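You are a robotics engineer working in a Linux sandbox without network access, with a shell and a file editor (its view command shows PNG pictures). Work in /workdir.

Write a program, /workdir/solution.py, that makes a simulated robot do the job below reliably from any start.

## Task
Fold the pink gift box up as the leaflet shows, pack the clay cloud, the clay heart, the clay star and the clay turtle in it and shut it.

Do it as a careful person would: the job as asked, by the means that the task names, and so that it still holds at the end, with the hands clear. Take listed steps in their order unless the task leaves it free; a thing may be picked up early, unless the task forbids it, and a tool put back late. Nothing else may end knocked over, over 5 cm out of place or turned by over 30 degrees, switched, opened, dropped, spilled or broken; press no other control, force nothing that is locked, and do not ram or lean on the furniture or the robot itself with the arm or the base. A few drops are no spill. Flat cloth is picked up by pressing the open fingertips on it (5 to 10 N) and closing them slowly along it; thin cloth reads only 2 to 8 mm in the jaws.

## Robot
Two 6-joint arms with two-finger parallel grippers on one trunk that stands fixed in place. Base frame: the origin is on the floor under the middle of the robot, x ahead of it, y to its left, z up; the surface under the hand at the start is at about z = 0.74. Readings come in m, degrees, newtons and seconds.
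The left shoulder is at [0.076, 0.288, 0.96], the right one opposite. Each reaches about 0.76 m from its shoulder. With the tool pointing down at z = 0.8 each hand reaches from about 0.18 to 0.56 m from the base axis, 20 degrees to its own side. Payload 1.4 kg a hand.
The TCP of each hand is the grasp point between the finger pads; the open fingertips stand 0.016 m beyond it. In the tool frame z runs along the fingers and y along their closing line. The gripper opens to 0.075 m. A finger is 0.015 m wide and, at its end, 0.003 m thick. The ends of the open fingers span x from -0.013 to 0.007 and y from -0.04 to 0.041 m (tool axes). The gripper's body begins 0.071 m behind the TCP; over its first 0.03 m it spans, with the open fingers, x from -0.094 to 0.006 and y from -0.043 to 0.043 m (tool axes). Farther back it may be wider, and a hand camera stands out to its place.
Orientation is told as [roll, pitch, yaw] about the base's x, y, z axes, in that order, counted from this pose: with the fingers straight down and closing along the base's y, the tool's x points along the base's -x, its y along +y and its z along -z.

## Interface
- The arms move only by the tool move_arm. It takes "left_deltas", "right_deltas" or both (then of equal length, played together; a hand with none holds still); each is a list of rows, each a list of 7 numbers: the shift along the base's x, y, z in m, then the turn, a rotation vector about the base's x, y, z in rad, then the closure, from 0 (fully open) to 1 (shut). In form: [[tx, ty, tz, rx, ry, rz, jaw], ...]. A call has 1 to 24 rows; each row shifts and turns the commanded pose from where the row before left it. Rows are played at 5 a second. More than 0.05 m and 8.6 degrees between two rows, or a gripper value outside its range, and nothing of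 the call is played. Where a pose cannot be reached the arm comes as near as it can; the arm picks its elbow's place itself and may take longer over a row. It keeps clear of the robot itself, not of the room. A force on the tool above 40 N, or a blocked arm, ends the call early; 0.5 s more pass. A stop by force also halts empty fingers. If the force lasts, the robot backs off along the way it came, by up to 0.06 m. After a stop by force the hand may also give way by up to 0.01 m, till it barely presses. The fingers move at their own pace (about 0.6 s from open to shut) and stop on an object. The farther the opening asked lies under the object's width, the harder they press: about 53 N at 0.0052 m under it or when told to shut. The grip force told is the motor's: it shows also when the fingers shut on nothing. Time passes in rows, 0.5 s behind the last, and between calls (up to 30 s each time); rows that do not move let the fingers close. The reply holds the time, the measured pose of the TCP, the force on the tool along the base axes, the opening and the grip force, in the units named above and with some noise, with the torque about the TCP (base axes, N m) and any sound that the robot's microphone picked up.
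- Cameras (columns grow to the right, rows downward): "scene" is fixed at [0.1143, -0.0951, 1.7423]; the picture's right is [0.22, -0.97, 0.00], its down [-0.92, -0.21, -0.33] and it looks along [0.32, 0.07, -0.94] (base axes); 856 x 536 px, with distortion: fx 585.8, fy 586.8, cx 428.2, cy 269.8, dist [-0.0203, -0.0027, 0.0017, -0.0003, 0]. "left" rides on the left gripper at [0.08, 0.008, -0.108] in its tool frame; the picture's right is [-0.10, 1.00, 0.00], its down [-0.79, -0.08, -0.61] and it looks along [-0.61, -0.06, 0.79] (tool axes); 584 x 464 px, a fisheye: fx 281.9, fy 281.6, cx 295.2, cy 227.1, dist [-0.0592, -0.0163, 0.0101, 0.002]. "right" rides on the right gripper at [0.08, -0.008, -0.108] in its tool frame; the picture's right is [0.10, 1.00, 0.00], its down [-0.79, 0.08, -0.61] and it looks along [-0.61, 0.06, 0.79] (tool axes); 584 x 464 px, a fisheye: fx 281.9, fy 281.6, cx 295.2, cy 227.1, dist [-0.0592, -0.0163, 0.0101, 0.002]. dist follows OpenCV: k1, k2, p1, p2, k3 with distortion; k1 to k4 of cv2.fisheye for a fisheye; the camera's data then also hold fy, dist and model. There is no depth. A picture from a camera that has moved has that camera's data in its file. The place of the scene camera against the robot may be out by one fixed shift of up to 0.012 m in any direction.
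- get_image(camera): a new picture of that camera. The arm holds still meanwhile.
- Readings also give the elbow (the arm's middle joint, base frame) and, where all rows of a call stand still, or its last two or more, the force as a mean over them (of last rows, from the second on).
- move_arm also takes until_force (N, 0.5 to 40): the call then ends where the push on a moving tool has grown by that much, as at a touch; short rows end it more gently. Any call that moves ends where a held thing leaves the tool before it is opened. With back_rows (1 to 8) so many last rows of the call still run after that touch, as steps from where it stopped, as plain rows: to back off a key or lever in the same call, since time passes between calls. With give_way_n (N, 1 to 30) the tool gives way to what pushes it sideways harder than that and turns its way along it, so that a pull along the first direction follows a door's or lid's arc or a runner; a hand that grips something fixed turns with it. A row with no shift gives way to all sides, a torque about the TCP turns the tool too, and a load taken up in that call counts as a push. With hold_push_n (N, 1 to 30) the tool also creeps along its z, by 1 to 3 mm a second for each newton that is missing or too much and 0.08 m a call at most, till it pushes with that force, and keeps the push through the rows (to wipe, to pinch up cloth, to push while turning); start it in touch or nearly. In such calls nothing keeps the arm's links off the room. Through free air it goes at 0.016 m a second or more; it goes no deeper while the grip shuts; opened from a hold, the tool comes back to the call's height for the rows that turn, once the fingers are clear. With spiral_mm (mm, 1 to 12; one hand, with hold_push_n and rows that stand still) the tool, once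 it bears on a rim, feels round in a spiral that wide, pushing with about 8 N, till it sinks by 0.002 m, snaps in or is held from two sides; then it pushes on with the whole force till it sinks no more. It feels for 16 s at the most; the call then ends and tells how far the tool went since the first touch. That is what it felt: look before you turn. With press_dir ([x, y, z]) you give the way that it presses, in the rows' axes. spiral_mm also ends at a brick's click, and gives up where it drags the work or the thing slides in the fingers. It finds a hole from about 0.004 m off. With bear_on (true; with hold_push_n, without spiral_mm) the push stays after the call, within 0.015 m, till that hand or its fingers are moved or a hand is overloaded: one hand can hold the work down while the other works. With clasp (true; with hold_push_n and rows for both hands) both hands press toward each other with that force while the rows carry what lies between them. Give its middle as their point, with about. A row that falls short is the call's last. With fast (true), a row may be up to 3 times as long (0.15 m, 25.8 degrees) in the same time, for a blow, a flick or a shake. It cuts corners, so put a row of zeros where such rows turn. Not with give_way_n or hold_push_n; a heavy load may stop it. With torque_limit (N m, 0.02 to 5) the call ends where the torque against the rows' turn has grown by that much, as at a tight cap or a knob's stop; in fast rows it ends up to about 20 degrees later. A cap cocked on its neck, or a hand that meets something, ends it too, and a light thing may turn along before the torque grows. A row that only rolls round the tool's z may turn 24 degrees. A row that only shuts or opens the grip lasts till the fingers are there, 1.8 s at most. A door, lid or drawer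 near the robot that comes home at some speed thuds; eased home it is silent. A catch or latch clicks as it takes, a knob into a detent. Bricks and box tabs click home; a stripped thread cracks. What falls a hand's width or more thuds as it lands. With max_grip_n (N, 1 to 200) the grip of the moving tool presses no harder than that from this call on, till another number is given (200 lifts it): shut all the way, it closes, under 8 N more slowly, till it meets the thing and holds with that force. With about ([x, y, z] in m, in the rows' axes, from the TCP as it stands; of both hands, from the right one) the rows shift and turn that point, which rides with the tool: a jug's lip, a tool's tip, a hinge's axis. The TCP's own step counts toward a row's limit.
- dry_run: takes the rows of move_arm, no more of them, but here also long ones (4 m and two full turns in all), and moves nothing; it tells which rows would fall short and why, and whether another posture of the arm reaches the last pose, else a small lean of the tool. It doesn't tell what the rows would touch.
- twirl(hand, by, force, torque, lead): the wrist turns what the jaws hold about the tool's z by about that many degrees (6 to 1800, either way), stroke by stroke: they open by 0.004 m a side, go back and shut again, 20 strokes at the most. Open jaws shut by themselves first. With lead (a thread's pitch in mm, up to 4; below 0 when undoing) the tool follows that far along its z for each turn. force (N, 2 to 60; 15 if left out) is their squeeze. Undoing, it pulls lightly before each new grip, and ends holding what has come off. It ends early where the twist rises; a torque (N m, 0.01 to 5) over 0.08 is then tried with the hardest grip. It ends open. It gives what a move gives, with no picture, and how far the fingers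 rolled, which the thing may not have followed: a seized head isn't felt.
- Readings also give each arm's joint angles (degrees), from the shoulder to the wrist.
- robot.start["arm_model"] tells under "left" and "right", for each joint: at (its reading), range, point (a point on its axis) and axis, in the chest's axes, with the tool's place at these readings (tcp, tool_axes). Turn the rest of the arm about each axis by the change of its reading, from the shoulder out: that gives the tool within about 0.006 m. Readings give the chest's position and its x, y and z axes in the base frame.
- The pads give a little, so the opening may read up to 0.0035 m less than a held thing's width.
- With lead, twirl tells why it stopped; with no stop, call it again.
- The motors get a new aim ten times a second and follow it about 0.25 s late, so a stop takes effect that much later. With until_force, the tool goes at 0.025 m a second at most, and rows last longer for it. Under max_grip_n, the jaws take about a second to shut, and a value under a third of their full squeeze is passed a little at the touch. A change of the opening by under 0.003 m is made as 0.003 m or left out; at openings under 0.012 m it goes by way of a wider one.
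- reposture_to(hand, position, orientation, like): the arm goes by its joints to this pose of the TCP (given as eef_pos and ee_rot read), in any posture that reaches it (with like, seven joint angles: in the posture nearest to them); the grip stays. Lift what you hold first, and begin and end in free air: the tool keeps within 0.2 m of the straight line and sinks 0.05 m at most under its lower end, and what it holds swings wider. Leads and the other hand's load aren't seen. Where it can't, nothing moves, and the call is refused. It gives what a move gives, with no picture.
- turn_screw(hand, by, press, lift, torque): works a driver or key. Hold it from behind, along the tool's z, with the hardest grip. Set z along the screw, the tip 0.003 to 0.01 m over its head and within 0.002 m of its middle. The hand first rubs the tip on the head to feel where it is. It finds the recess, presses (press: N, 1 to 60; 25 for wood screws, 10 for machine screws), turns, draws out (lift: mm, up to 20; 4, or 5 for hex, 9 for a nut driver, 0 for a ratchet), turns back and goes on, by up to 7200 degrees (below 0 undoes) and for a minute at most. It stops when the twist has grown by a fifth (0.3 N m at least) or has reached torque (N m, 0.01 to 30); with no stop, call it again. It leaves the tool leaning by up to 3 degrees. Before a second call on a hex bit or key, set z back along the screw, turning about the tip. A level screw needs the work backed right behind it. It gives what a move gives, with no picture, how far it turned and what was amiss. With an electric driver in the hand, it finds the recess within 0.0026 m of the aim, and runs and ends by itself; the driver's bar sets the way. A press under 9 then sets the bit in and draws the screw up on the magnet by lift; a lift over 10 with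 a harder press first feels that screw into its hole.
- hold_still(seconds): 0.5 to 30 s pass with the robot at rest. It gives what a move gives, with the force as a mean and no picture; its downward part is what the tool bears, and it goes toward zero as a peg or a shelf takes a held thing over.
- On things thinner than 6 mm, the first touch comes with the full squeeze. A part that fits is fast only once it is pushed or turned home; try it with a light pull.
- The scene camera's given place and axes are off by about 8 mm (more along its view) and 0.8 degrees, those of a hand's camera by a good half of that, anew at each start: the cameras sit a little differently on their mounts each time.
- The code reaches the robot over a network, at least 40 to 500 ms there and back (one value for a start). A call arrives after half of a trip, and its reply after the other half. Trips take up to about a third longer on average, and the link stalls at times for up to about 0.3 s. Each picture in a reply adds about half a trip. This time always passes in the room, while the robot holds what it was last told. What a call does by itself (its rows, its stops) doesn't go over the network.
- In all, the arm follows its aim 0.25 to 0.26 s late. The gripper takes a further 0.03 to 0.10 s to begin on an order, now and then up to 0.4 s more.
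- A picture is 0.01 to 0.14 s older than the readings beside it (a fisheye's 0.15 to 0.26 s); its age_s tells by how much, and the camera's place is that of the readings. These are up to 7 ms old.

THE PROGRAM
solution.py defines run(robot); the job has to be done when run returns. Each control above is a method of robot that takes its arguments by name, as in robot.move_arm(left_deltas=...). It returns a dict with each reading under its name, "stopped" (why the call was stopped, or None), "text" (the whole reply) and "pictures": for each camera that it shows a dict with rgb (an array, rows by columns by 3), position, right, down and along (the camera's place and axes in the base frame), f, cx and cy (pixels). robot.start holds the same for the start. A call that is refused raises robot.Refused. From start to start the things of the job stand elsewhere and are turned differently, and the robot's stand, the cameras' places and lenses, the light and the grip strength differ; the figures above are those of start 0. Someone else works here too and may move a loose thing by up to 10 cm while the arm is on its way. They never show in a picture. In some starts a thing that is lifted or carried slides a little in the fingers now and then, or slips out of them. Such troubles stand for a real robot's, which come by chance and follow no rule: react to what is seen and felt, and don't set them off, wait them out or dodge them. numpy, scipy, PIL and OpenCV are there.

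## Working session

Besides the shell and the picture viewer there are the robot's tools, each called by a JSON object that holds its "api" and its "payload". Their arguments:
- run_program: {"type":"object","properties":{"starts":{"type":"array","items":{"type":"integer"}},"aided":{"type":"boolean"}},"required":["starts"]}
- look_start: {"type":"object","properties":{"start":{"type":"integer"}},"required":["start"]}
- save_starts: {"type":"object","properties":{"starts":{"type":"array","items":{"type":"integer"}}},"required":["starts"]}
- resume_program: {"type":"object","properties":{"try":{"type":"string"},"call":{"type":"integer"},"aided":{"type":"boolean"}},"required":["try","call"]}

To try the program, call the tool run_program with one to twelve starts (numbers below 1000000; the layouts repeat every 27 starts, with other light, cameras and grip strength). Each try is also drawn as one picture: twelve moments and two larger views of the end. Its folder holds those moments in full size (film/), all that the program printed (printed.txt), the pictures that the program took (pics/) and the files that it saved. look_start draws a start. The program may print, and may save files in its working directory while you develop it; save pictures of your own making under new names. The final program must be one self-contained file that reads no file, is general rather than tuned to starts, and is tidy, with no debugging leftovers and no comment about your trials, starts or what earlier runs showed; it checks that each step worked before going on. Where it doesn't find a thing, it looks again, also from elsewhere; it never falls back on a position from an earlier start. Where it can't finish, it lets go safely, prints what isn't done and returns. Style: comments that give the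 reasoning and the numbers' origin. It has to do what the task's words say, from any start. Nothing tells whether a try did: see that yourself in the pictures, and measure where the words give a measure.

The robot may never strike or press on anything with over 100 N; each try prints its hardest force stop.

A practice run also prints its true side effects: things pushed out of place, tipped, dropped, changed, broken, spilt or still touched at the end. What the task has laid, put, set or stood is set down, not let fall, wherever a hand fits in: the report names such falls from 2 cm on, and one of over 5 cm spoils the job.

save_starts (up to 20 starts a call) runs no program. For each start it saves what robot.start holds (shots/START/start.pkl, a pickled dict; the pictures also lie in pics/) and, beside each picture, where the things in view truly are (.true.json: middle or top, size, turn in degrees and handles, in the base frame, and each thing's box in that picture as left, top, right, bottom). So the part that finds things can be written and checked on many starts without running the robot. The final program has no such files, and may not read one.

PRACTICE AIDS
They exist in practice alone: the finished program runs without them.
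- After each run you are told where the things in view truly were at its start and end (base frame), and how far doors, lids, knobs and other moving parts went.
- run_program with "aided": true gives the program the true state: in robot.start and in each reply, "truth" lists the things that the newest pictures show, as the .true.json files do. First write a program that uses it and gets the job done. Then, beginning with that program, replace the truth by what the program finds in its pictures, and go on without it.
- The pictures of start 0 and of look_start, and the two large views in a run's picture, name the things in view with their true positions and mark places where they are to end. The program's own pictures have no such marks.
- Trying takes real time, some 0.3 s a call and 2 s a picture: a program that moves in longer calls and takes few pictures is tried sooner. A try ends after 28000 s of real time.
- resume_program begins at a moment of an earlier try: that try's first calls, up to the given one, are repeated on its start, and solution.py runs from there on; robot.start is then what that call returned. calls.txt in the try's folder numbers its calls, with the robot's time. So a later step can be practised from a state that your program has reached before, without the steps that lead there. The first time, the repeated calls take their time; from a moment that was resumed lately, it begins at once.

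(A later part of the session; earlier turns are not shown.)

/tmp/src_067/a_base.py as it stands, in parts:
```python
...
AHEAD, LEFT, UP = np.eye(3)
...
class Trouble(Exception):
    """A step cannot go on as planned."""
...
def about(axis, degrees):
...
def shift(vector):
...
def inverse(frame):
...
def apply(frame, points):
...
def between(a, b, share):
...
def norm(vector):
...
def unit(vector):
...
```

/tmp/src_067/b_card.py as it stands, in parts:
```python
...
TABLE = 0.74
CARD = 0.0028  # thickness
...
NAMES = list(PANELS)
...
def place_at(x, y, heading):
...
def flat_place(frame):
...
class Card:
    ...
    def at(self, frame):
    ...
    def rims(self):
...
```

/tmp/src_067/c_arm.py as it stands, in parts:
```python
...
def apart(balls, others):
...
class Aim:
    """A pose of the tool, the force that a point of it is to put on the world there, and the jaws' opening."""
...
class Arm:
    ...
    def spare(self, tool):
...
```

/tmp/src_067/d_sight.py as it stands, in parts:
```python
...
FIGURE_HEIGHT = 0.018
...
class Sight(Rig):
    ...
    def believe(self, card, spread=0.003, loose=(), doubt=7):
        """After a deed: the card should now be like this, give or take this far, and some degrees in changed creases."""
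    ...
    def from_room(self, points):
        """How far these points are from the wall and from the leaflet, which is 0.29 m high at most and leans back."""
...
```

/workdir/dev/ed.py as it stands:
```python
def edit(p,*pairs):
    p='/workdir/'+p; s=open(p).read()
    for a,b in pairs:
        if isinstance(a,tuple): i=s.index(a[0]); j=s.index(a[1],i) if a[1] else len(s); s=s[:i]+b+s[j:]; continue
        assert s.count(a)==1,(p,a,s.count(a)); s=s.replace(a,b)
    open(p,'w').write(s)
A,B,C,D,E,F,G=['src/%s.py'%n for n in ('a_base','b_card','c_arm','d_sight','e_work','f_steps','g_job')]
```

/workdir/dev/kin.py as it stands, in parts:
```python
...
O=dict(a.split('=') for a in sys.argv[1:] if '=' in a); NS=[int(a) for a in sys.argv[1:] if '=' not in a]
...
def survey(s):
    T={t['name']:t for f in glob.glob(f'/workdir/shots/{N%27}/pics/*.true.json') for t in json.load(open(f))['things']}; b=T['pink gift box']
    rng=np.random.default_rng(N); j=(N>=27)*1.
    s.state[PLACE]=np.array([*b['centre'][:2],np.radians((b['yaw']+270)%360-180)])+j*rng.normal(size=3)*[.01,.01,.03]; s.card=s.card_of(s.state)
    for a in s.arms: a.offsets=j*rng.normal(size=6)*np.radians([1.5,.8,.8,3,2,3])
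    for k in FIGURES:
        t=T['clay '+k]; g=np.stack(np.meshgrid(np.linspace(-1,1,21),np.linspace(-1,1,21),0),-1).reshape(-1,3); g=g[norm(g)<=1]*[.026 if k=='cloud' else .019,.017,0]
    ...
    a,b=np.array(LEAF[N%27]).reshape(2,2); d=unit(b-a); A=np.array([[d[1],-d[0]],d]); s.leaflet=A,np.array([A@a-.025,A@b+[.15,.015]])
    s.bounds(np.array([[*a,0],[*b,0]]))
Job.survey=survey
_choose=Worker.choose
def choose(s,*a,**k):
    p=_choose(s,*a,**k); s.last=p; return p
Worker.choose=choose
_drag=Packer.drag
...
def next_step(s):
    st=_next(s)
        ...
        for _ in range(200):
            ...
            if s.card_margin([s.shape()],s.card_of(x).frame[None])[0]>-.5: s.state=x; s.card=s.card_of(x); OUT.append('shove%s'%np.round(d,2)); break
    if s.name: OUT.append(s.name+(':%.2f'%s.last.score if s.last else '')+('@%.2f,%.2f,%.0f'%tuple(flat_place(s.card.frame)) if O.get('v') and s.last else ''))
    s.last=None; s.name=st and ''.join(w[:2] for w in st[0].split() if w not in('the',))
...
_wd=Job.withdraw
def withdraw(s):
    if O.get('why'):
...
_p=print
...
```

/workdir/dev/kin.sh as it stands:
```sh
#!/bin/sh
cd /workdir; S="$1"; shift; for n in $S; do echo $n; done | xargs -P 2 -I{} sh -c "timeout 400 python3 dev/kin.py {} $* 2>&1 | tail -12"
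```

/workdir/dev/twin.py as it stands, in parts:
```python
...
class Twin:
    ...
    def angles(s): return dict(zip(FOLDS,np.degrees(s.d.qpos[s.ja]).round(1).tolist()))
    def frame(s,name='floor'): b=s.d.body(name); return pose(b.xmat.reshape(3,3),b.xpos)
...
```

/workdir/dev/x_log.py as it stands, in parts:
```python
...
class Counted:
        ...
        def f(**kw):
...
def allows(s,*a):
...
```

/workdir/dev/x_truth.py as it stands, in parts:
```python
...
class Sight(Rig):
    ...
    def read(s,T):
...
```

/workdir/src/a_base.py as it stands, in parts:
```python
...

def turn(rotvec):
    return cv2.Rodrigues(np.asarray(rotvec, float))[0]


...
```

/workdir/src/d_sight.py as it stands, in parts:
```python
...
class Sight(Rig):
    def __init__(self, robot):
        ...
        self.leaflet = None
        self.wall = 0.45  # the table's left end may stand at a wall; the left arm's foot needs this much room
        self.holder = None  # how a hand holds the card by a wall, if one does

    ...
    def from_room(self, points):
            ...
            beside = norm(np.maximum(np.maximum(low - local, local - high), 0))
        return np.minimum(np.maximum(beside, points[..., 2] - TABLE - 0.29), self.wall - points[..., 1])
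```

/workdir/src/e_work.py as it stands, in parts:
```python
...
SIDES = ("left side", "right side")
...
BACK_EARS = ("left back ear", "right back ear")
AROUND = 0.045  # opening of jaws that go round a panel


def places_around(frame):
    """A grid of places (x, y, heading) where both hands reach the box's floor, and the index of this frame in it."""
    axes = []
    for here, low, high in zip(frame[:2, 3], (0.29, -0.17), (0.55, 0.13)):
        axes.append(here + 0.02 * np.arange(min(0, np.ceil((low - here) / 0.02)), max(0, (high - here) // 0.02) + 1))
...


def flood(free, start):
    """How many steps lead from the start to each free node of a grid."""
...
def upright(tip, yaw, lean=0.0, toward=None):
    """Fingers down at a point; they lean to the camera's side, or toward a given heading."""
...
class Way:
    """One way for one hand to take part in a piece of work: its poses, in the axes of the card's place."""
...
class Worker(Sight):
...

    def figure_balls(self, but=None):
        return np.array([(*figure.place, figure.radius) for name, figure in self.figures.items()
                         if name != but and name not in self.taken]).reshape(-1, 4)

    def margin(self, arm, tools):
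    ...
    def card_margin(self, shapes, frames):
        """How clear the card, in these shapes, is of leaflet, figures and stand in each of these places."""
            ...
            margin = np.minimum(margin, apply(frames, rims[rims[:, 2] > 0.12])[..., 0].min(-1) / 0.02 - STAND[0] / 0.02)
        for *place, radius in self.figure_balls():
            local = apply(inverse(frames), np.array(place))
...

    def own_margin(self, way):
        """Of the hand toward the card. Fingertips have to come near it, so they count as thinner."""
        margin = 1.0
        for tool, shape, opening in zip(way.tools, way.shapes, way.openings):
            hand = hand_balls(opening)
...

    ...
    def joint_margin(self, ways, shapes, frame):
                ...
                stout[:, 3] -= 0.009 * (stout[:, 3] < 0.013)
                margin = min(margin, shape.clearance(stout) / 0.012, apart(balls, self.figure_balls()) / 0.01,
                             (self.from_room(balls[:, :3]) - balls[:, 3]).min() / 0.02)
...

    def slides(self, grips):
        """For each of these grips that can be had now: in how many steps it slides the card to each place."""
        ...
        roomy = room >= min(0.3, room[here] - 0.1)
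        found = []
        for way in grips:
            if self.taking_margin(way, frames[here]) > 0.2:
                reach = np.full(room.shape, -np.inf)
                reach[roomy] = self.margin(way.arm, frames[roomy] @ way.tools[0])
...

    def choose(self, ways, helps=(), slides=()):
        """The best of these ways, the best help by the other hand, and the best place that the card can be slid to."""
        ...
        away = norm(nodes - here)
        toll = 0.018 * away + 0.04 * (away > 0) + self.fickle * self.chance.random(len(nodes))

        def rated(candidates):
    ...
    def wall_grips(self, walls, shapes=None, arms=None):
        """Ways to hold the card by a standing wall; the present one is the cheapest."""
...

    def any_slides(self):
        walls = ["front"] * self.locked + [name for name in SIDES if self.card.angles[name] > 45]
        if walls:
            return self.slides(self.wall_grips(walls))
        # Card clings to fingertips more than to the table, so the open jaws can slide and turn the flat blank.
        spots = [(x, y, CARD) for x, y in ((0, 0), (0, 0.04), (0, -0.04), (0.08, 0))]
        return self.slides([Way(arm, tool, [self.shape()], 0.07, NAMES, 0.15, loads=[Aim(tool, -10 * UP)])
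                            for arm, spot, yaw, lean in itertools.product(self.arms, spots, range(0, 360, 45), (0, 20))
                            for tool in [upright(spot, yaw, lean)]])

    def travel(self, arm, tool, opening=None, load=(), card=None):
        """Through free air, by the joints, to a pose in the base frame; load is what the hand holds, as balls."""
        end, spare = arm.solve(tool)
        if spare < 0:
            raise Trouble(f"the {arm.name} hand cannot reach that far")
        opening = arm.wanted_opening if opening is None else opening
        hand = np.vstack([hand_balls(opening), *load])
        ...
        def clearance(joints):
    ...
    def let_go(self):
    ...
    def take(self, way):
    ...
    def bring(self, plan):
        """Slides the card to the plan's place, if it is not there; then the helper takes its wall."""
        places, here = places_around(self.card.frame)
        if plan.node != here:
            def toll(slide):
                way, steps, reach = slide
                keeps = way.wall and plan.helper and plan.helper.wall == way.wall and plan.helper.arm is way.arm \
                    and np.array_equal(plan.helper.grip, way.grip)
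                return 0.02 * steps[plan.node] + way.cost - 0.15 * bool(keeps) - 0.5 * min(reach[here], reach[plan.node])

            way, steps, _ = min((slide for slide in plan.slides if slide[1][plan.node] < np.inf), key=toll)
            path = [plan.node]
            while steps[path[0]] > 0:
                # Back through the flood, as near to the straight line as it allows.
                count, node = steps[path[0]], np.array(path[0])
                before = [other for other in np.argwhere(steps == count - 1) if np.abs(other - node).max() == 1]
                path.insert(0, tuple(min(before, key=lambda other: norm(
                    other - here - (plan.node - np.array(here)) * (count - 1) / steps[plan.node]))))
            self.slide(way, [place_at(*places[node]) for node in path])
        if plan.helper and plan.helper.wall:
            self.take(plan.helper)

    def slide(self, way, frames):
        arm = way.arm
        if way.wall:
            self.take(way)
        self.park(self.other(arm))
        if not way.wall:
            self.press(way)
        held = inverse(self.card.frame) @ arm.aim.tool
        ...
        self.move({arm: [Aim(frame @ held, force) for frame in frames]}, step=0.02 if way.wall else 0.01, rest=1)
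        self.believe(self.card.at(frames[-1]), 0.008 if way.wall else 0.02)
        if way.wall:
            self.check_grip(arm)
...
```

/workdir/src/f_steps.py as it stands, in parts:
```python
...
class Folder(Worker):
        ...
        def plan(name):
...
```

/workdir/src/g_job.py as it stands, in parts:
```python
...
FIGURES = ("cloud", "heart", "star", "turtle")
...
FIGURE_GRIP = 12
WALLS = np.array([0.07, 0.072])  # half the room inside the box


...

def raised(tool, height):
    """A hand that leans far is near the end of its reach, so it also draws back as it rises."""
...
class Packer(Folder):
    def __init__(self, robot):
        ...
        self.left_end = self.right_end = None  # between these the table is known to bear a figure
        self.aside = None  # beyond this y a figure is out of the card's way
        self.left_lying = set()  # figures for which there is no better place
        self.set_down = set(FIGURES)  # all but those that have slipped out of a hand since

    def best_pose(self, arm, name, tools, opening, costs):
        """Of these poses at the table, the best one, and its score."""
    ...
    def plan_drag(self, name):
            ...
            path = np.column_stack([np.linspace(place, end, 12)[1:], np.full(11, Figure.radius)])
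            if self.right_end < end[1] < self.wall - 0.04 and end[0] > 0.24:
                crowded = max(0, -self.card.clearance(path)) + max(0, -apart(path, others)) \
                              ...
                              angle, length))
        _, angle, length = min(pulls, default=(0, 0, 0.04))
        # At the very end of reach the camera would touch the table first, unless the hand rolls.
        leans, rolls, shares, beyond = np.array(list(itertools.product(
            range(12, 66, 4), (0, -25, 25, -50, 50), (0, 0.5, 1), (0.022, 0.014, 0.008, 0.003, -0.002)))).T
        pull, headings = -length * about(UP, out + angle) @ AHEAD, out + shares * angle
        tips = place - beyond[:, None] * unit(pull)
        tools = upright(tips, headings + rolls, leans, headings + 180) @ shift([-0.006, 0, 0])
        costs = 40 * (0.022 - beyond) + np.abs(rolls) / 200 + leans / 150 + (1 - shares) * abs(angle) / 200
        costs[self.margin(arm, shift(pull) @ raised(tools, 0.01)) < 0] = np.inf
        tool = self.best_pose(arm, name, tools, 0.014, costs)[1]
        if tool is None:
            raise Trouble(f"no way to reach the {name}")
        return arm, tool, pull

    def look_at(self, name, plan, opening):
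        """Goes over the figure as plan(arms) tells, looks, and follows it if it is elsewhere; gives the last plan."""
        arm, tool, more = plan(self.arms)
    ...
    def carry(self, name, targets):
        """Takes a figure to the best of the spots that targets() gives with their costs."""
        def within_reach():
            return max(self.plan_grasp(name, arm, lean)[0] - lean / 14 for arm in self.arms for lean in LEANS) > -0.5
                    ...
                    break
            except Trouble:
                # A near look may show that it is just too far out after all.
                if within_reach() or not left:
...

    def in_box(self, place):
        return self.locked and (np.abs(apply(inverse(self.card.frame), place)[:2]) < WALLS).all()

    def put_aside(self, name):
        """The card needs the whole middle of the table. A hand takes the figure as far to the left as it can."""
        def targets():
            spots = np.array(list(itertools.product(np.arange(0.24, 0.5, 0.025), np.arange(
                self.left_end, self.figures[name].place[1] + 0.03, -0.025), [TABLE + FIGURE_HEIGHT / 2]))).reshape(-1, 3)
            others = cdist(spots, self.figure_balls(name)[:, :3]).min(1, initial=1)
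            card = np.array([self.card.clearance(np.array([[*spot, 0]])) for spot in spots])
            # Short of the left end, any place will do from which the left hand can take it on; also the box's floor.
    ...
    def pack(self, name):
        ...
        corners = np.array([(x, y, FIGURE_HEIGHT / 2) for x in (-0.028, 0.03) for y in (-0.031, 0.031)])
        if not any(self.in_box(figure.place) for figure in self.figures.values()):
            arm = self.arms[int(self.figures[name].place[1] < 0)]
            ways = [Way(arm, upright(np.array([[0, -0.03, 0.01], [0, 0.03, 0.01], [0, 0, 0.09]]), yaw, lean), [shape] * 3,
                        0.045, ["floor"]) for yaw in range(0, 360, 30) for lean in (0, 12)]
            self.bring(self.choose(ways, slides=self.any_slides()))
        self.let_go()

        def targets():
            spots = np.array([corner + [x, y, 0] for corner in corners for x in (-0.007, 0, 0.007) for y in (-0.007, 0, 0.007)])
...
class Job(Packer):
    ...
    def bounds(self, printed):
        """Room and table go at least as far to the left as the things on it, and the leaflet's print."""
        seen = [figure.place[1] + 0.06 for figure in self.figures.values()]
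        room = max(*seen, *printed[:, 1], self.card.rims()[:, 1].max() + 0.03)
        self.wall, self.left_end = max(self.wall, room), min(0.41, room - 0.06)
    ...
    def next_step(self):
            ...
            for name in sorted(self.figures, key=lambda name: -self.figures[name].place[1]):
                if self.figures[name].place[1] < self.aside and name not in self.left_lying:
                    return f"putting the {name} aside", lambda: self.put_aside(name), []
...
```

View /workdir/pics/a.jpg

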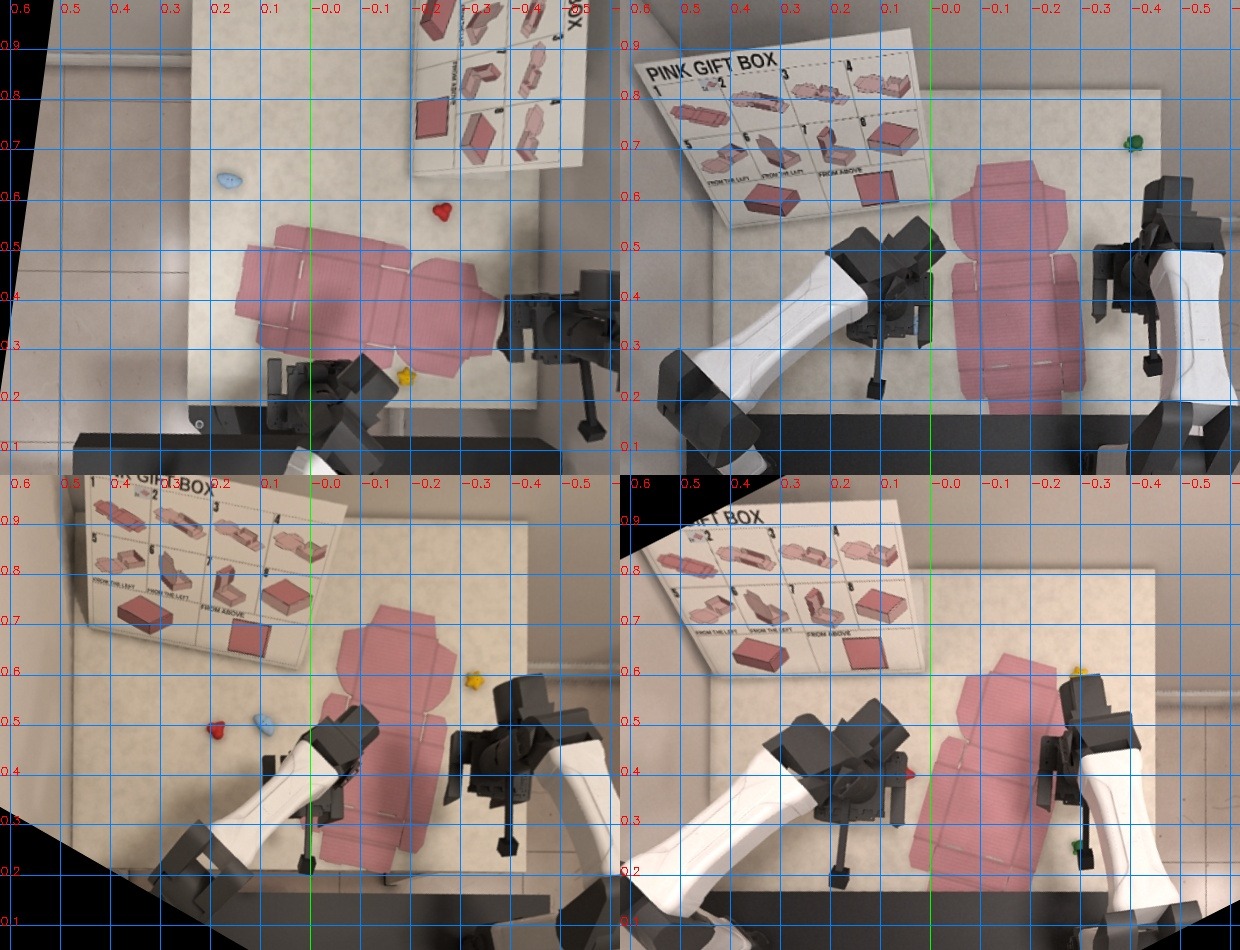

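```bash
cd /workdir; python - <<'E'
s=open('dev/kin.py').read()
s=s.replace("""    s.bounds(np.array([[*a,0],[*b,0]]))
""","""    s.bounds(np.array([[*a,0],[*b,0]]))
    if 'left' in O: s.left_end=float(O['left']); s.aside=min(.27,s.left_end-.09)
    if 'figs' in O:
        for k,p in zip(FIGURES,np.array(O['figs'].split(','),float).reshape(-1,2)): s.figures[k].place[:2]=p
        s.left_lying=set(FIGURES)
""")
open('dev/kin.py','w').write(s)
E
(python dev/kin.py 3 v=1 figs=.23,.21,.29,.215,.23,-.40,.29,-.41 | cut -c1-900 &  python dev/kin.py 26 v=1 left=.39 | cut -c1-900; wait)
```

```text
26 ok 83s robot 1459s puheas puclas pustas pustas <t r0.65 l48 ro-0 b22> putuas putuas putuas putuas putuas rafisi:0.91@0.38,-0.17,-15 ralesi:-0.15@0.34,-0.11,-45 fo4ea:0.67@0.34,-0.11,-45 fo3ea:0.48@0.38,-0.17,-115 [the right hand cannot reach that far] fo2ea:-0.20@0.36,-0.11,-125 [the right hand cannot reach that far] fo2ea:-0.27@0.36,-0.11,-125 [the right hand cannot reach that far] fo2ea:-0.47@0.36,-0.11,-125 [the right hand cannot reach that far] fo2ea:-0.66@0.36,-0.11,-125 [the right hand cannot reach that far] fo2ea:-0.98@0.34,-0.05,-115 [the right hand cannot reach that far] fo2ea:-0.55@0.34,-0.05,-115 fo2ea:-0.97@0.38,-0.17,-5 fo1ea:-0.01@0.30,-0.17,-5 rafr:0.50@0.34,-0.17,-65 rofrov:0.76@0.40,-0.15,-65 raba:0.73@0.44,-0.07,-65 belewi:0.60@0.38,0.01,-115 beriwi:0.35@0.44,-0.09,135 befl:0.77@0.44,-0.09,95 pacl:0.89@0.40,-0.07,105 past pahe <t r0.36 l52 ro19 b22> patu shli:-0.46@0
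3 LEFT packing the cloud 90s robot 787s rafisi:0.70@0.42,0.00,-10 rafisi:1.00@0.42,0.00,-10 rarisi:0.90@0.42,0.00,10 fo4ea:0.57@0.40,0.00,20 fo3ea:0.56@0.42,-0.14,110 fo2ea:0.36@0.44,-0.12,-150 fo1ea:0.50@0.44,-0.16,-80 rafr:0.55@0.38,-0.16,-60 rofrov:0.79@0.40,-0.14,-70 raba:0.67@0.50,-0.06,-110 belewi:0.71@0.52,0.00,-130 beriwi:0.43@0.52,-0.04,150 befl:0.83@0.50,-0.08,80 patu:0.97@0.50,-0.08,80 past [no way to reach the cloud] pacl [no way to carry the cloud] pacl [no way to carry the cloud] pacl [no way to carry the cloud] pacl [no way to carry the cloud] pacl [no way to carry the cloud] pacl [no way to carry the cloud] pacl
```

```bash
cd /workdir; grep "STEP\|state" runs/067_start80/log.txt | paste - - | awk '{printf "%s %s %s %s | ", $2,$3,$4,$5; for(i=1;i<=NF;i++) if($i=="STEP"){for(j=i+3;j<=NF;j++) printf "%s ",$j}; print ""}' | cut -c1-90 | sed -n 9,26p; echo "pass" > /tmp/why.py; cat >> /tmp/why.py <<'E'
p=FR['crease']['plan']; w=p.way; _p(w.name,w.arm.name,p.score,flat_place(p.frame),flat_place(S.card.frame),w.arm.spare(p.frame@w.tools),w.arm.spare(S.card.frame@w.tools),S.leaflet)
E
python dev/kin.py 26 why=/tmp/why.py
```

```text
166 t=346 putting the | putting the turtle aside state [ 0.339 -0.161 6.607] 
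185 t=388 raising the | raising the first side state [ 0.333 -0.155 7.681] ls=5 rs=26 
222 t=475 raising the | raising the first side state [ 0.359 -0.157 5.597] ls=5 rs=28 
232 t=500 raising the | raising the first side state [ 0.379 -0.056 -34.36 ] ls=90 lfe=-10
252 t=561 raising the | raising the right side state [ 0.412 -0.138 -2.559] ls=89 lfe=-10 
274 t=614 folding 4 | folding 4 ears state [ 0.407 -0.135 -43.32 ] ls=88 lfe=-7 lbe=-8 rs=
307 t=682 folding 3 | folding 3 ears state [ 0.434 -0.152 -142.047] ls=86 lfe=-5 lbe=-7 rs
350 t=778 folding 2 | folding 2 ears state [ 0.432 -0.156 146.779] ls=85 lfe=85 lbe=-7 rs=
381 t=847 folding 1 | folding 1 ears state [ 0.43 -0.134 126.753] ls=83 lfe=84 lbe=92 rs=8
402 t=896 raising the | raising the front state [ 0.452 -0.074 108.496] front=39 ls=83 lfe
422 t=943 rolling the | rolling the front over state [ 0.436 -0.057 98.352] front=90 rim=9
480 t=1048 raising the | raising the back state [ 0.41 -0.136 88.219] front=90 rim=90 inne
507 t=1108 bending the | bending the left wing state [ 0.474 -0.112 -142.757] front=90 rim
550 t=1200 bending the | bending the right wing state [ 0.519 -0.116 147.554] front=90 rim
588 t=1279 bending the | bending the flap state [ 0.495 -0.116 97.654] front=90 rim=90 inn
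607 t=1326 packing the | packing the cloud state [ 0.419 -0.059 107.351] front=90 rim=90 i
628 t=1378 packing the | packing the star state [ 0.42 -0.059 107.484] front=90 rim=90 inn
643 t=1416 packing the | packing the turtle state [ 0.42 -0.06 107.442] front=90 rim=90 in
the right hand cannot reach that far [('<lambda>', 301), ('ears', 324), ('crease', 269), ('follow', 233), ('move', 222)]
left back ear right -0.2020581973879887 [   0.36   -0.11 -125.  ] [   0.36   -0.11 -125.  ] [ 1.57  1.57  1.57  0.71 49.43  2.35  2.35] [ 1.57  1.57  1.57  0.71 49.43  2.35  2.35] (array([[ 0.99,  0.12],
       [-0.12,  0.99]]), array([[ 0.54, -0.14],
       [ 0.71,  0.31]]))
```

```bash
cd /workdir; python - <<'E'
exec(open('dev/ed.py').read())
edit(A,('''def turn(rotvec):''','''class Again(Exception):
    """A step has been brought nearer, and is to be planned anew."""


def turn(rotvec):'''))
edit(E,
('''    def figure_balls(self, but=None):
        return np.array([(*figure.place, figure.radius) for name, figure in self.figures.items()
                         if name != but and name not in self.taken]).reshape(-1, 4)
''','''    def in_box(self, place):
        return self.locked and (np.abs(apply(inverse(self.card.frame), place)[:2]) < WALLS).all()

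    def packed(self):
        return [name for name, figure in self.figures.items() if self.in_box(figure.place)]

    def figure_balls(self, *but):
        return np.array([(*figure.place, figure.radius) for name, figure in self.figures.items()
                         if name not in but and name not in self.taken]).reshape(-1, 4)
'''),
('''AROUND = 0.045  # opening of jaws that go round a panel
''','''AROUND = 0.045  # opening of jaws that go round a panel
WALLS = np.array([0.07, 0.072])  # half the room inside the box
REGRIP = 100  # added to the steps of a slide that takes more than one grip
'''),
('''for *place, radius in self.figure_balls():''','''for *place, radius in self.figure_balls(*self.packed()):'''),
('''        margin = 1
        for number, shape in enumerate(shapes):''','''        margin, figures = 1, self.figure_balls(*self.packed())
        for way in ways:
            # In a wide turn the wrist may pass through poses that it cannot take.
            halves = [between(a, b, share) for a, b in zip(way.tools, way.tools[1:]) for share in (0.25, 0.5, 0.75)]
            margin = min(margin, (way.arm.spare(frame @ np.array(halves or way.tools)).min() + 1) / 8)
        for number, shape in enumerate(shapes):'''),
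('''apart(balls, self.figure_balls()) / 0.01,''','''apart(balls, figures) / 0.01,'''),
(('''    def slides(self, grips):''','''        found = []
        for way in grips:'''),'''    def roomy_places(self):
        """The grid of places as frames, the card's node in it, and where the card has room."""
        places, here = places_around(self.card.frame)
        frames = place_at(*np.moveaxis(places, -1, 0))
        room = self.card_margin([self.shape()], frames.reshape(-1, 4, 4)).reshape(places.shape[:3])
        return frames, here, room >= min(0.3, room[here] - 0.1)

    def slides(self, grips):
        """For each of these grips that can be had now: in how many steps it slides the card to each place."""
        frames, here, roomy = self.roomy_places()
'''),
('''reach = np.full(room.shape, -np.inf)''','''reach = np.full(roomy.shape, -np.inf)'''),
('''        toll = 0.018 * away + 0.04 * (away > 0) + self.fickle * self.chance.random(len(nodes))
''','''        toll = (0.018 * away + 0.04 * (away > 0) + 0.15 * (steps[tuple(nodes.T)] >= REGRIP)
                + self.fickle * self.chance.random(len(nodes)))
'''),
(('''    def any_slides(self):''','''    def travel('''),'''    def any_slides(self):
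        """After a failure, a last entry without a grip adds the places that take several slides."""
        grips = self.wall_grips(["front"] * self.locked + [name for name in SIDES if self.card.angles[name] > 45])
        if not grips:
            # Card clings to fingertips more than to the table, so the open jaws can slide and turn the flat blank.
            spots, shape = [(x, y, CARD) for x, y in ((0, 0), (0, 0.04), (0, -0.04), (0.08, 0))], self.shape()
            grips = [Way(arm, tool, [shape], 0.07, NAMES, 0.15, loads=[Aim(tool, -10 * UP)])
                     for arm, spot, yaw, lean in itertools.product(self.arms, spots, range(0, 360, 45), (0, 20))
                     for tool in [upright(spot, yaw, lean)]]
        slides = self.slides(grips)
        if slides and self.fickle:
            _, here, roomy = self.roomy_places()
            slides.append((None, REGRIP + flood(roomy, here), roomy))
        return slides

'''),
(('''        if plan.node != here:''','''        if plan.helper and plan.helper.wall:
            self.take'''),'''        if plan.node != here:
            goal, slides = plan.node, [slide for slide in plan.slides if slide[0]]
            if all(steps[goal] == np.inf for _, steps, _ in slides):
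                # No one grip takes the card all the way, so it goes as far as one does.
                onward = flood(plan.slides[-1][2], goal)
                left = np.min([np.where(steps < np.inf, onward - 3 * reach, np.inf) for _, steps, reach in slides], 0)
                goal = np.unravel_index(left.argmin(), left.shape)

            def toll(slide):
                way, steps, reach = slide
                keeps = way.wall and plan.helper and plan.helper.wall == way.wall and plan.helper.arm is way.arm \\
                    and np.array_equal(plan.helper.grip, way.grip)
                return 0.02 * steps[goal] + way.cost - 0.15 * bool(keeps) - 0.5 * min(reach[here], reach[goal])

            way, steps, _ = min((slide for slide in slides if slide[1][goal] < np.inf), key=toll)
            path = [goal]
            while steps[path[0]] > 0:
                # Back through the flood, as near to the straight line as it allows.
                count, node = steps[path[0]], np.array(path[0])
                line = here + (goal - np.array(here)) * (count - 1) / steps[goal]
                before = [other for other in np.argwhere(steps == count - 1) if np.abs(other - node).max() == 1]
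                path.insert(0, tuple(min(before, key=lambda other: norm(other - line))))
            self.slide(way, [place_at(*places[node]) for node in path])
            if goal != plan.node:
                raise Again
'''),
('''        self.believe(self.card.at(frames[-1]), 0.008 if way.wall else 0.02)
''','''        for name in self.packed():
            self.figures[name].place = apply(frames[-1] @ inverse(self.card.frame), self.figures[name].place)
        self.believe(self.card.at(frames[-1]), 0.008 if way.wall else 0.02)
'''))
edit(G,('''WALLS = np.array([0.07, 0.072])  # half the room inside the box
''',''),
('''    def in_box(self, place):
        return self.locked and (np.abs(apply(inverse(self.card.frame), place)[:2]) < WALLS).all()

''',''),
('''        if not any(self.in_box(figure.place) for figure in self.figures.values()):
            arm = self.arms[int(self.figures[name].place[1] < 0)]
''','''        arm = self.arms[int(self.figures[name].place[1] < 0)]
        if name not in self.packed() and (arm is not self.packer or self.fickle):
'''),
('''            self.bring(self.choose(ways, slides=self.any_slides()))
        self.let_go()
''','''            self.bring(self.choose(ways, slides=self.any_slides()))
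            self.packer = arm
        self.let_go()
'''),
('''        self.set_down = set(FIGURES)''','''        self.packer = None  # the arm for which the open box has been placed
        self.set_down = set(FIGURES)'''),
('''                deed()
            except Trouble''','''                deed()
            except Again:
                continue
            except Trouble'''),
(('''        _, angle, length = min(pulls, default''','''    def look_at('''),'''        # At the very end of reach the camera would touch the table first, unless the hand rolls.
        leans, rolls, shares, beyond = np.array(list(itertools.product(
            range(12, 66, 4), (0, -25, 25, -50, 50), (0, 0.5, 1), (0.022, 0.014, 0.008, 0.003, -0.002)))).T
        for _, angle, length in sorted(pulls)[:40]:
            pull, headings = -length * about(UP, out + angle) @ AHEAD, out + shares * angle
            tips = place - beyond[:, None] * unit(pull)
            tools = upright(tips, headings + rolls, leans, headings + 180) @ shift([-0.006, 0, 0])
            costs = 40 * (0.022 - beyond) + np.abs(rolls) / 200 + leans / 150 + (1 - shares) * abs(angle) / 200
            costs[self.margin(arm, shift(pull) @ raised(tools, 0.01)) < 0] = np.inf
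            tool = self.best_pose(arm, name, tools, 0.014, costs)[1]
            if tool is not None:
                return arm, tool, pull
        raise Trouble(f"no way to reach the {name}")

'''))
E
grep -n "arms or self.arms\|def wall_grips" src/e_work.py; (python dev/kin.py 3 v=1 figs=.245,.16,.57,.16,.245,-.39,.587,-.27 | cut -c1-1000 &  python dev/kin.py 26 v=1 stop=front| cut -c1-900; wait)
```

```text
275:    def wall_grips(self, walls, shapes=None, arms=None):
280:                arms or self.arms, walls, (-0.025, 0.025), (-42, -28, -12, 12, 28, 42), (1, -1)):
283:        if self.holder and self.holder.wall in walls and self.holder.arm in (arms or self.arms):
3 LEFT raising the right side 11s robot 251s rafisi:-0.10@0.46,-0.04,-150 rafisi:1.00@0.46,-0.04,-150 [no way to reach it] rarisi:1.00@0.46,-0.04,-150 [no way to reach it] rarisi [no way to reach it] rarisi [no way to reach it] rarisi [no way to reach it] rarisi [no way to reach it] rarisi [no way to reach it] rarisi
26 ok 28s robot 613s puheas puclas pustas pustas <t r0.65 l48 ro-0 b22> putuas putuas putuas putuas putuas rafisi:0.91@0.38,-0.17,-15 ralesi:-0.15@0.34,-0.11,-45 fo4ea:0.67@0.34,-0.11,-45 fo3ea:0.48@0.38,-0.17,-115 [no way to reach it] fo2ea fo2ea:-0.47@0.32,-0.13,-25 fo2ea:-0.16@0.30,-0.17,-5 fo1ea:-0.01@0.40,-0.17,-5
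```

```bash
cd /workdir; sed -i 's/zip(frame\[:2, 3\], (0.29, -0.17), (0.55, 0.13))/zip(frame[:2, 3], (0.29, -0.21), (0.55, 0.13))/' src/e_work.py; (python dev/kin.py 3 v=1 figs=.245,.16,.53,.16,.245,-.39,.245,-.325 | cut -c1-1000;  python dev/kin.py 3 v=1 figs=.245,.21,.245,.15,.53,.21,.305,.21 | cut -c1-1000) &  python dev/kin.py 26 v=1 stop=front| cut -c1-900;  python dev/kin.py 3 v=1 figs=.245,.21,.305,.21,.245,-.39,.245,-.325 | cut -c1-1000; wait
```

```text
26 ok 32s robot 641s puheas puclas pustas pustas <t r0.65 l48 ro-0 b22> putuas putuas putuas putuas putuas rafisi:0.93@0.36,-0.19,-5 ralesi:-0.16@0.34,-0.11,-45 fo4ea:0.67@0.34,-0.11,-45 fo3ea:0.50@0.38,-0.21,-125 [no way to reach it] fo2ea fo2ea:-0.57@0.38,-0.15,-25 fo2ea:-0.25@0.40,-0.21,5 fo1ea:-0.03@0.30,-0.17,-5
3 ok 85s robot 991s rafisi:0.70@0.42,0.00,-10 rafisi:1.00@0.42,0.00,-10 rarisi:0.90@0.42,-0.04,0 fo4ea:0.54@0.44,-0.16,100 fo3ea:0.36@0.46,-0.04,-160 fo2ea:0.45@0.40,-0.10,-70 fo1ea:0.47@0.40,-0.10,20 rafr:0.47@0.38,-0.14,-60 rofrov:0.80@0.40,-0.14,-70 raba:0.67@0.50,-0.06,-110 belewi:0.71@0.52,0.00,-130 beriwi:0.43@0.54,-0.06,140 befl:0.79@0.54,-0.16,70 past:0.90@0.50,-0.16,70 patu pacl:0.80@0.40,-0.06,90 pahe shli:-0.30@0.38,0.00,40
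3 ok 91s robot 958s rafisi:0.70@0.42,0.00,-10 rafisi:1.00@0.42,0.00,-10 rarisi:0.90@0.42,0.00,10 fo4ea:0.57@0.40,0.00,20 fo3ea:0.56@0.44,-0.16,100 fo2ea:0.36@0.46,-0.04,-160 fo1ea:0.45@0.40,-0.10,-70 rafr:0.57@0.38,-0.14,-60 rofrov:0.80@0.40,-0.14,-70 raba:0.67@0.50,-0.06,-110 belewi:0.71@0.52,0.00,-130 beriwi:0.43@0.52,-0.04,150 befl:0.83@0.50,-0.08,80 past:0.97@0.50,-0.08,80 patu <c r0.21 l28 ro-11 b22> pacl:0.86@0.44,-0.02,80 pahe shli:-0.28@0.38,0.00,40
3 ok 79s robot 940s rafisi:0.70@0.42,0.00,-10 rafisi:1.00@0.42,0.00,-10 rarisi:0.90@0.42,0.00,10 fo4ea:0.49@0.42,-0.02,20 fo3ea:0.49@0.44,-0.16,100 fo2ea:0.36@0.44,-0.12,-150 fo1ea:0.50@0.44,-0.16,-80 rafr:0.55@0.38,-0.16,-60 rofrov:0.79@0.40,-0.14,-70 raba:0.67@0.50,-0.06,-110 belewi:0.71@0.52,0.00,-130 beriwi:0.42@0.54,-0.06,150 befl:0.73@0.46,-0.08,100 pahe:0.85@0.40,-0.06,70 <c r0.21 l28 ro-11 b22> pacl past patu shli:-0.27@0.38,0.00,40
```

```bash
cd /workdir; grep -n "self.wall\b\|self.aside\|left_end\|right_end" src/*.py dev/x_log.py | cut -c1-170; python - <<'E'
exec(open('dev/ed.py').read())
edit(D,('''        self.wall = 0.45  # the table's left end may stand at a wall; the left arm's foot needs this much room
''','''        self.room = [-np.inf, 0.45]  # y of the walls; one may stand at the left, where the arm's foot needs this much
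'''),
('''        return np.minimum(np.maximum(beside, points[..., 2] - TABLE - 0.29), self.wall - points[..., 1])''',
'''        return np.min([np.maximum(beside, points[..., 2] - TABLE - 0.29),
                       points[..., 1] - self.room[0], self.room[1] - points[..., 1]], 0)'''))
edit(G,('''def raised(tool, height):''','''def remoteness(places):
    """How far places are from the middle of the ground that the card sweeps as it is turned round."""
    return norm(places[..., :2] - [0.44, -0.1])


def raised(tool, height):'''),
('''  # beyond this y a figure is out of the card's way''','''  # at this remoteness a figure is out of the card's way'''),
('''self.right_end < end[1] < self.wall - 0.04 and''','''self.right_end < end[1] < self.left_end + 0.01 and'''),
(('''        """The card needs the whole middle''','''        targets()
        self.carry'''),'''        """The card needs the whole middle of the table. A hand takes the figure as far from that as it can."""
        def targets():
            spots = np.array(list(itertools.product(np.arange(0.24, 0.55, 0.025), np.arange(
                self.left_end, self.right_end, -0.025), [TABLE + FIGURE_HEIGHT / 2])))
            others = cdist(spots, self.figure_balls(name)[:, :3]).min(1, initial=1)
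            card = np.array([self.card.clearance(np.array([[*spot, 0]])) for spot in spots])
            # Short of that, any place will do from which the left hand can take it on; also the box's floor.
            on_floor = (np.abs(apply(inverse(self.card.frame), spots)[:, :2]) < 0.05).all(1)
            there = remoteness(spots) > self.aside + 0.02
            onward = (spots[:, 1] > self.figures[name].place[1] + 0.03) & (spots[:, 0] < 0.5)
            free = (others > 0.062) & ((card > 0.04) | on_floor) & (self.from_room(spots) > 0.055) & (there | onward)
            if not free.any():
                self.left_lying.add(name)
                raise Trouble(f"no free place for the {name}")
            far = 4 * np.maximum(0, norm((spots - self.left.chain.foot)[:, :2]) - 0.42)
            costs = np.where(there, 3 * (remoteness(spots).max() - remoteness(spots)), 0.75 + far) + 0.7 * spots[:, 0]
            return spots[free], costs[free]

'''),
(('''        room = max(*seen''','''    def withdraw('''),'''        left = max(*seen, *printed[:, 1], self.card.rims()[:, 1].max() + 0.03)
        self.room[1], self.left_end = max(self.room[1], left), min(0.41, left - 0.06)
        self.right_end = min(min(seen) - 0.065, self.card.rims()[:, 1].min() - 0.025)
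        # The card reaches 0.33 m from its floor's middle; a narrow table has no place so far from it.
        self.aside = min(0.38, self.left_end + 0.09)
        if self.leaflet is not None and self.leaflet[0][0, 1] < -0.7:
            self.room[0] = min(-0.45, self.right_end - 0.04)  # the leaflet has its back to a wall

'''),
('''if self.figures[name].place[1] < self.aside and name''','''if remoteness(self.figures[name].place) < self.aside and name'''))
s=open('dev/kin.py').read().replace("s.aside=min(.27,s.left_end-.09)","s.aside=min(.38,s.left_end+.09)")
s=s.replace("""    if s.name: OUT.append(s.name+""","""    if O.get('f') and st and 'first' in st[0]: OUT.append(str([(k[0],*f.place[:2].round(2).tolist()) for k,f in s.figures.items()]))
    if s.name: OUT.append(s.name+""")
open('dev/kin.py','w').write(s)
E
dev/kin.sh "3 30 57 84 26 53 5 14 4 22" f=1 stop=ears | cut -c1-520
```

```text
src/d_sight.py:206:        self.wall = 0.45  # the table's left end may stand at a wall; the left arm's foot needs this much room
src/d_sight.py:486:        return np.minimum(np.maximum(beside, points[..., 2] - TABLE - 0.29), self.wall - points[..., 1])
src/e_work.py:65:        self.wall = self.grip = None
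src/g_job.py:34:        self.left_end = self.right_end = None  # between these the table is known to bear a figure
src/g_job.py:35:        self.aside = None  # beyond this y a figure is out of the card's way
src/g_job.py:67:            if self.right_end < end[1] < self.wall - 0.04 and end[0] > 0.24:
src/g_job.py:192:                self.left_end, self.figures[name].place[1] + 0.03, -0.025), [TABLE + FIGURE_HEIGHT / 2]))).reshape(-1, 3)
src/g_job.py:202:            there = spots[:, 1] > self.aside + 0.02
src/g_job.py:203:            return spots, np.where(there, 3 * (self.left_end - spots[:, 1]), 0.65 + onward) + spots[:, 0]
src/g_job.py:258:        self.wall, self.left_end = max(self.wall, room), min(0.41, room - 0.06)
src/g_job.py:259:        self.aside = min(0.27, self.left_end - 0.09)
src/g_job.py:260:        self.right_end = min(min(seen) - 0.065, self.card.rims()[:, 1].min() - 0.025)
src/g_job.py:287:                if self.figures[name].place[1] < self.aside and name not in self.left_lying:
dev/x_log.py:135:        if len(LOOKS)==13 and not RESUME: log('  survey',(errors(s,LOOKS[0]['truth'])[0]*[1e3,1e3,1]).round(),'leaflet',s.leaflet and (np.array([s.leafle
3 ok 14s robot 307s <t r0.29 l40 ro29 b22> putuas pustas <h r0.53 l52 ro-0 b8> puheas [('c', 0.64, 0.16), ('h', 0.34, 0.15), ('s', 0.24, -0.34), ('t', 0.26, 0.16)] puheas [('c', 0.64, 0.16), ('h', 0.34, 0.15), ('s', 0.24, -0.34), ('t', 0.26, 0.16)] rafisi:0.70 rafisi:0.93 ralesi:0.33
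30 LEFT raising the right side 15s robot 403s <t r0.29 l44 ro17 b22> putuas pustas <h r0.53 l52 ro-0 b8> puheas [('c', 0.64, 0.16), ('h', 0.34, 0.16), ('s', 0.24, -0.31), ('t', 0.26, 0.16)] puheas [('c', 0.64, 0.16), ('h', 0.34, 0.16), ('s', 0.24, -0.31), ('t', 0.26, 0.16)] rafisi:0.70 rafisi:1.00 [no way to reach it] rarisi:0.97 [no way to reach it] rarisi [no way to reach it] rarisi [no way to reach it] rarisi [no way to reach it] rarisi [no way to reach it] rarisi [no way to reach it] rarisi
57 LEFT raising the right side 13s robot 397s <t r0.29 l44 ro17 b22> putuas pustas <h r0.53 l52 ro-0 b8> puheas [('c', 0.64, 0.16), ('h', 0.24, 0.11), ('s', 0.26, -0.34), ('t', 0.29, 0.16)] puheas [('c', 0.64, 0.16), ('h', 0.24, 0.11), ('s', 0.26, -0.34), ('t', 0.29, 0.16)] rafisi:-0.23 rafisi:1.00 [no way to reach it] rarisi:0.94 [no way to reach it] rarisi [no way to reach it] rarisi [no way to reach it] rarisi [no way to reach it] rarisi [no way to reach it] rarisi [no way to reach it] rarisi
84 LEFT raising the right side 12s robot 402s <t r0.29 l44 ro17 b22> putuas pustas <h r0.53 l52 ro-0 b8> puheas [('c', 0.64, 0.16), ('h', 0.34, 0.16), ('s', 0.44, -0.39), ('t', 0.26, 0.16)] puheas [('c', 0.64, 0.16), ('h', 0.34, 0.16), ('s', 0.44, -0.39), ('t', 0.26, 0.16)] rafisi:-0.22 rafisi:1.00 [no way to reach it] rarisi:1.00 [no way to reach it] rarisi [no way to reach it] rarisi [no way to reach it] rarisi [no way to reach it] rarisi [no way to reach it] rarisi [no way to reach it] rarisi
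26 ok 4s robot 230s puheas puclas pustas [('c', 0.34, 0.3), ('h', 0.26, 0.3), ('s', 0.42, 0.3), ('t', 0.7, -0.4)] pustas rafisi:0.93 ralesi:-0.16
53 ok 4s robot 234s puheas puclas pustas [('c', 0.34, 0.3), ('h', 0.26, 0.3), ('s', 0.42, 0.3), ('t', 0.7, -0.4)] pustas rafisi:0.93 ralesi:-0.17
5 ok 7s robot 272s puheas putuas putuas pustas [('c', 0.48, 0.33), ('h', 0.26, 0.4), ('s', 0.42, 0.42), ('t', 0.34, 0.41)] pustas rafisi:0.92 rarisi:0.84
14 ok 8s robot 381s puheas puclas <t r0.72 l64 ro-44 b22> <t r0.63 l52 ro-0 b22> <t r0.64 l48 ro-0 b22> <t r0.62 l40 ro-0 b22> putuas putuas <s r0.57 l32 ro-0 b22> pustas [('c', 0.26, 0.3), ('h', 0.34, 0.36), ('s', 0.49, 0.36), ('t', 0.41, 0.36)] pustas rafisi:1.00 rarisi:0.86
4 ok 4s robot 223s putuas pustas [('c', 0.35, 0.31), ('h', 0.33, 0.42), ('s', 0.27, 0.33), ('t', 0.26, 0.4)] pustas rafisi:0.75 rarisi:0.89
22 ok 4s robot 284s puclas <s r0.59 l36 ro-0 b22> pustas pustas putuas [('c', 0.34, 0.36), ('h', 0.5, 0.31), ('s', 0.26, 0.3), ('t', 0.41, 0.36)] putuas rafisi:0.86 ralesi:0.85
```

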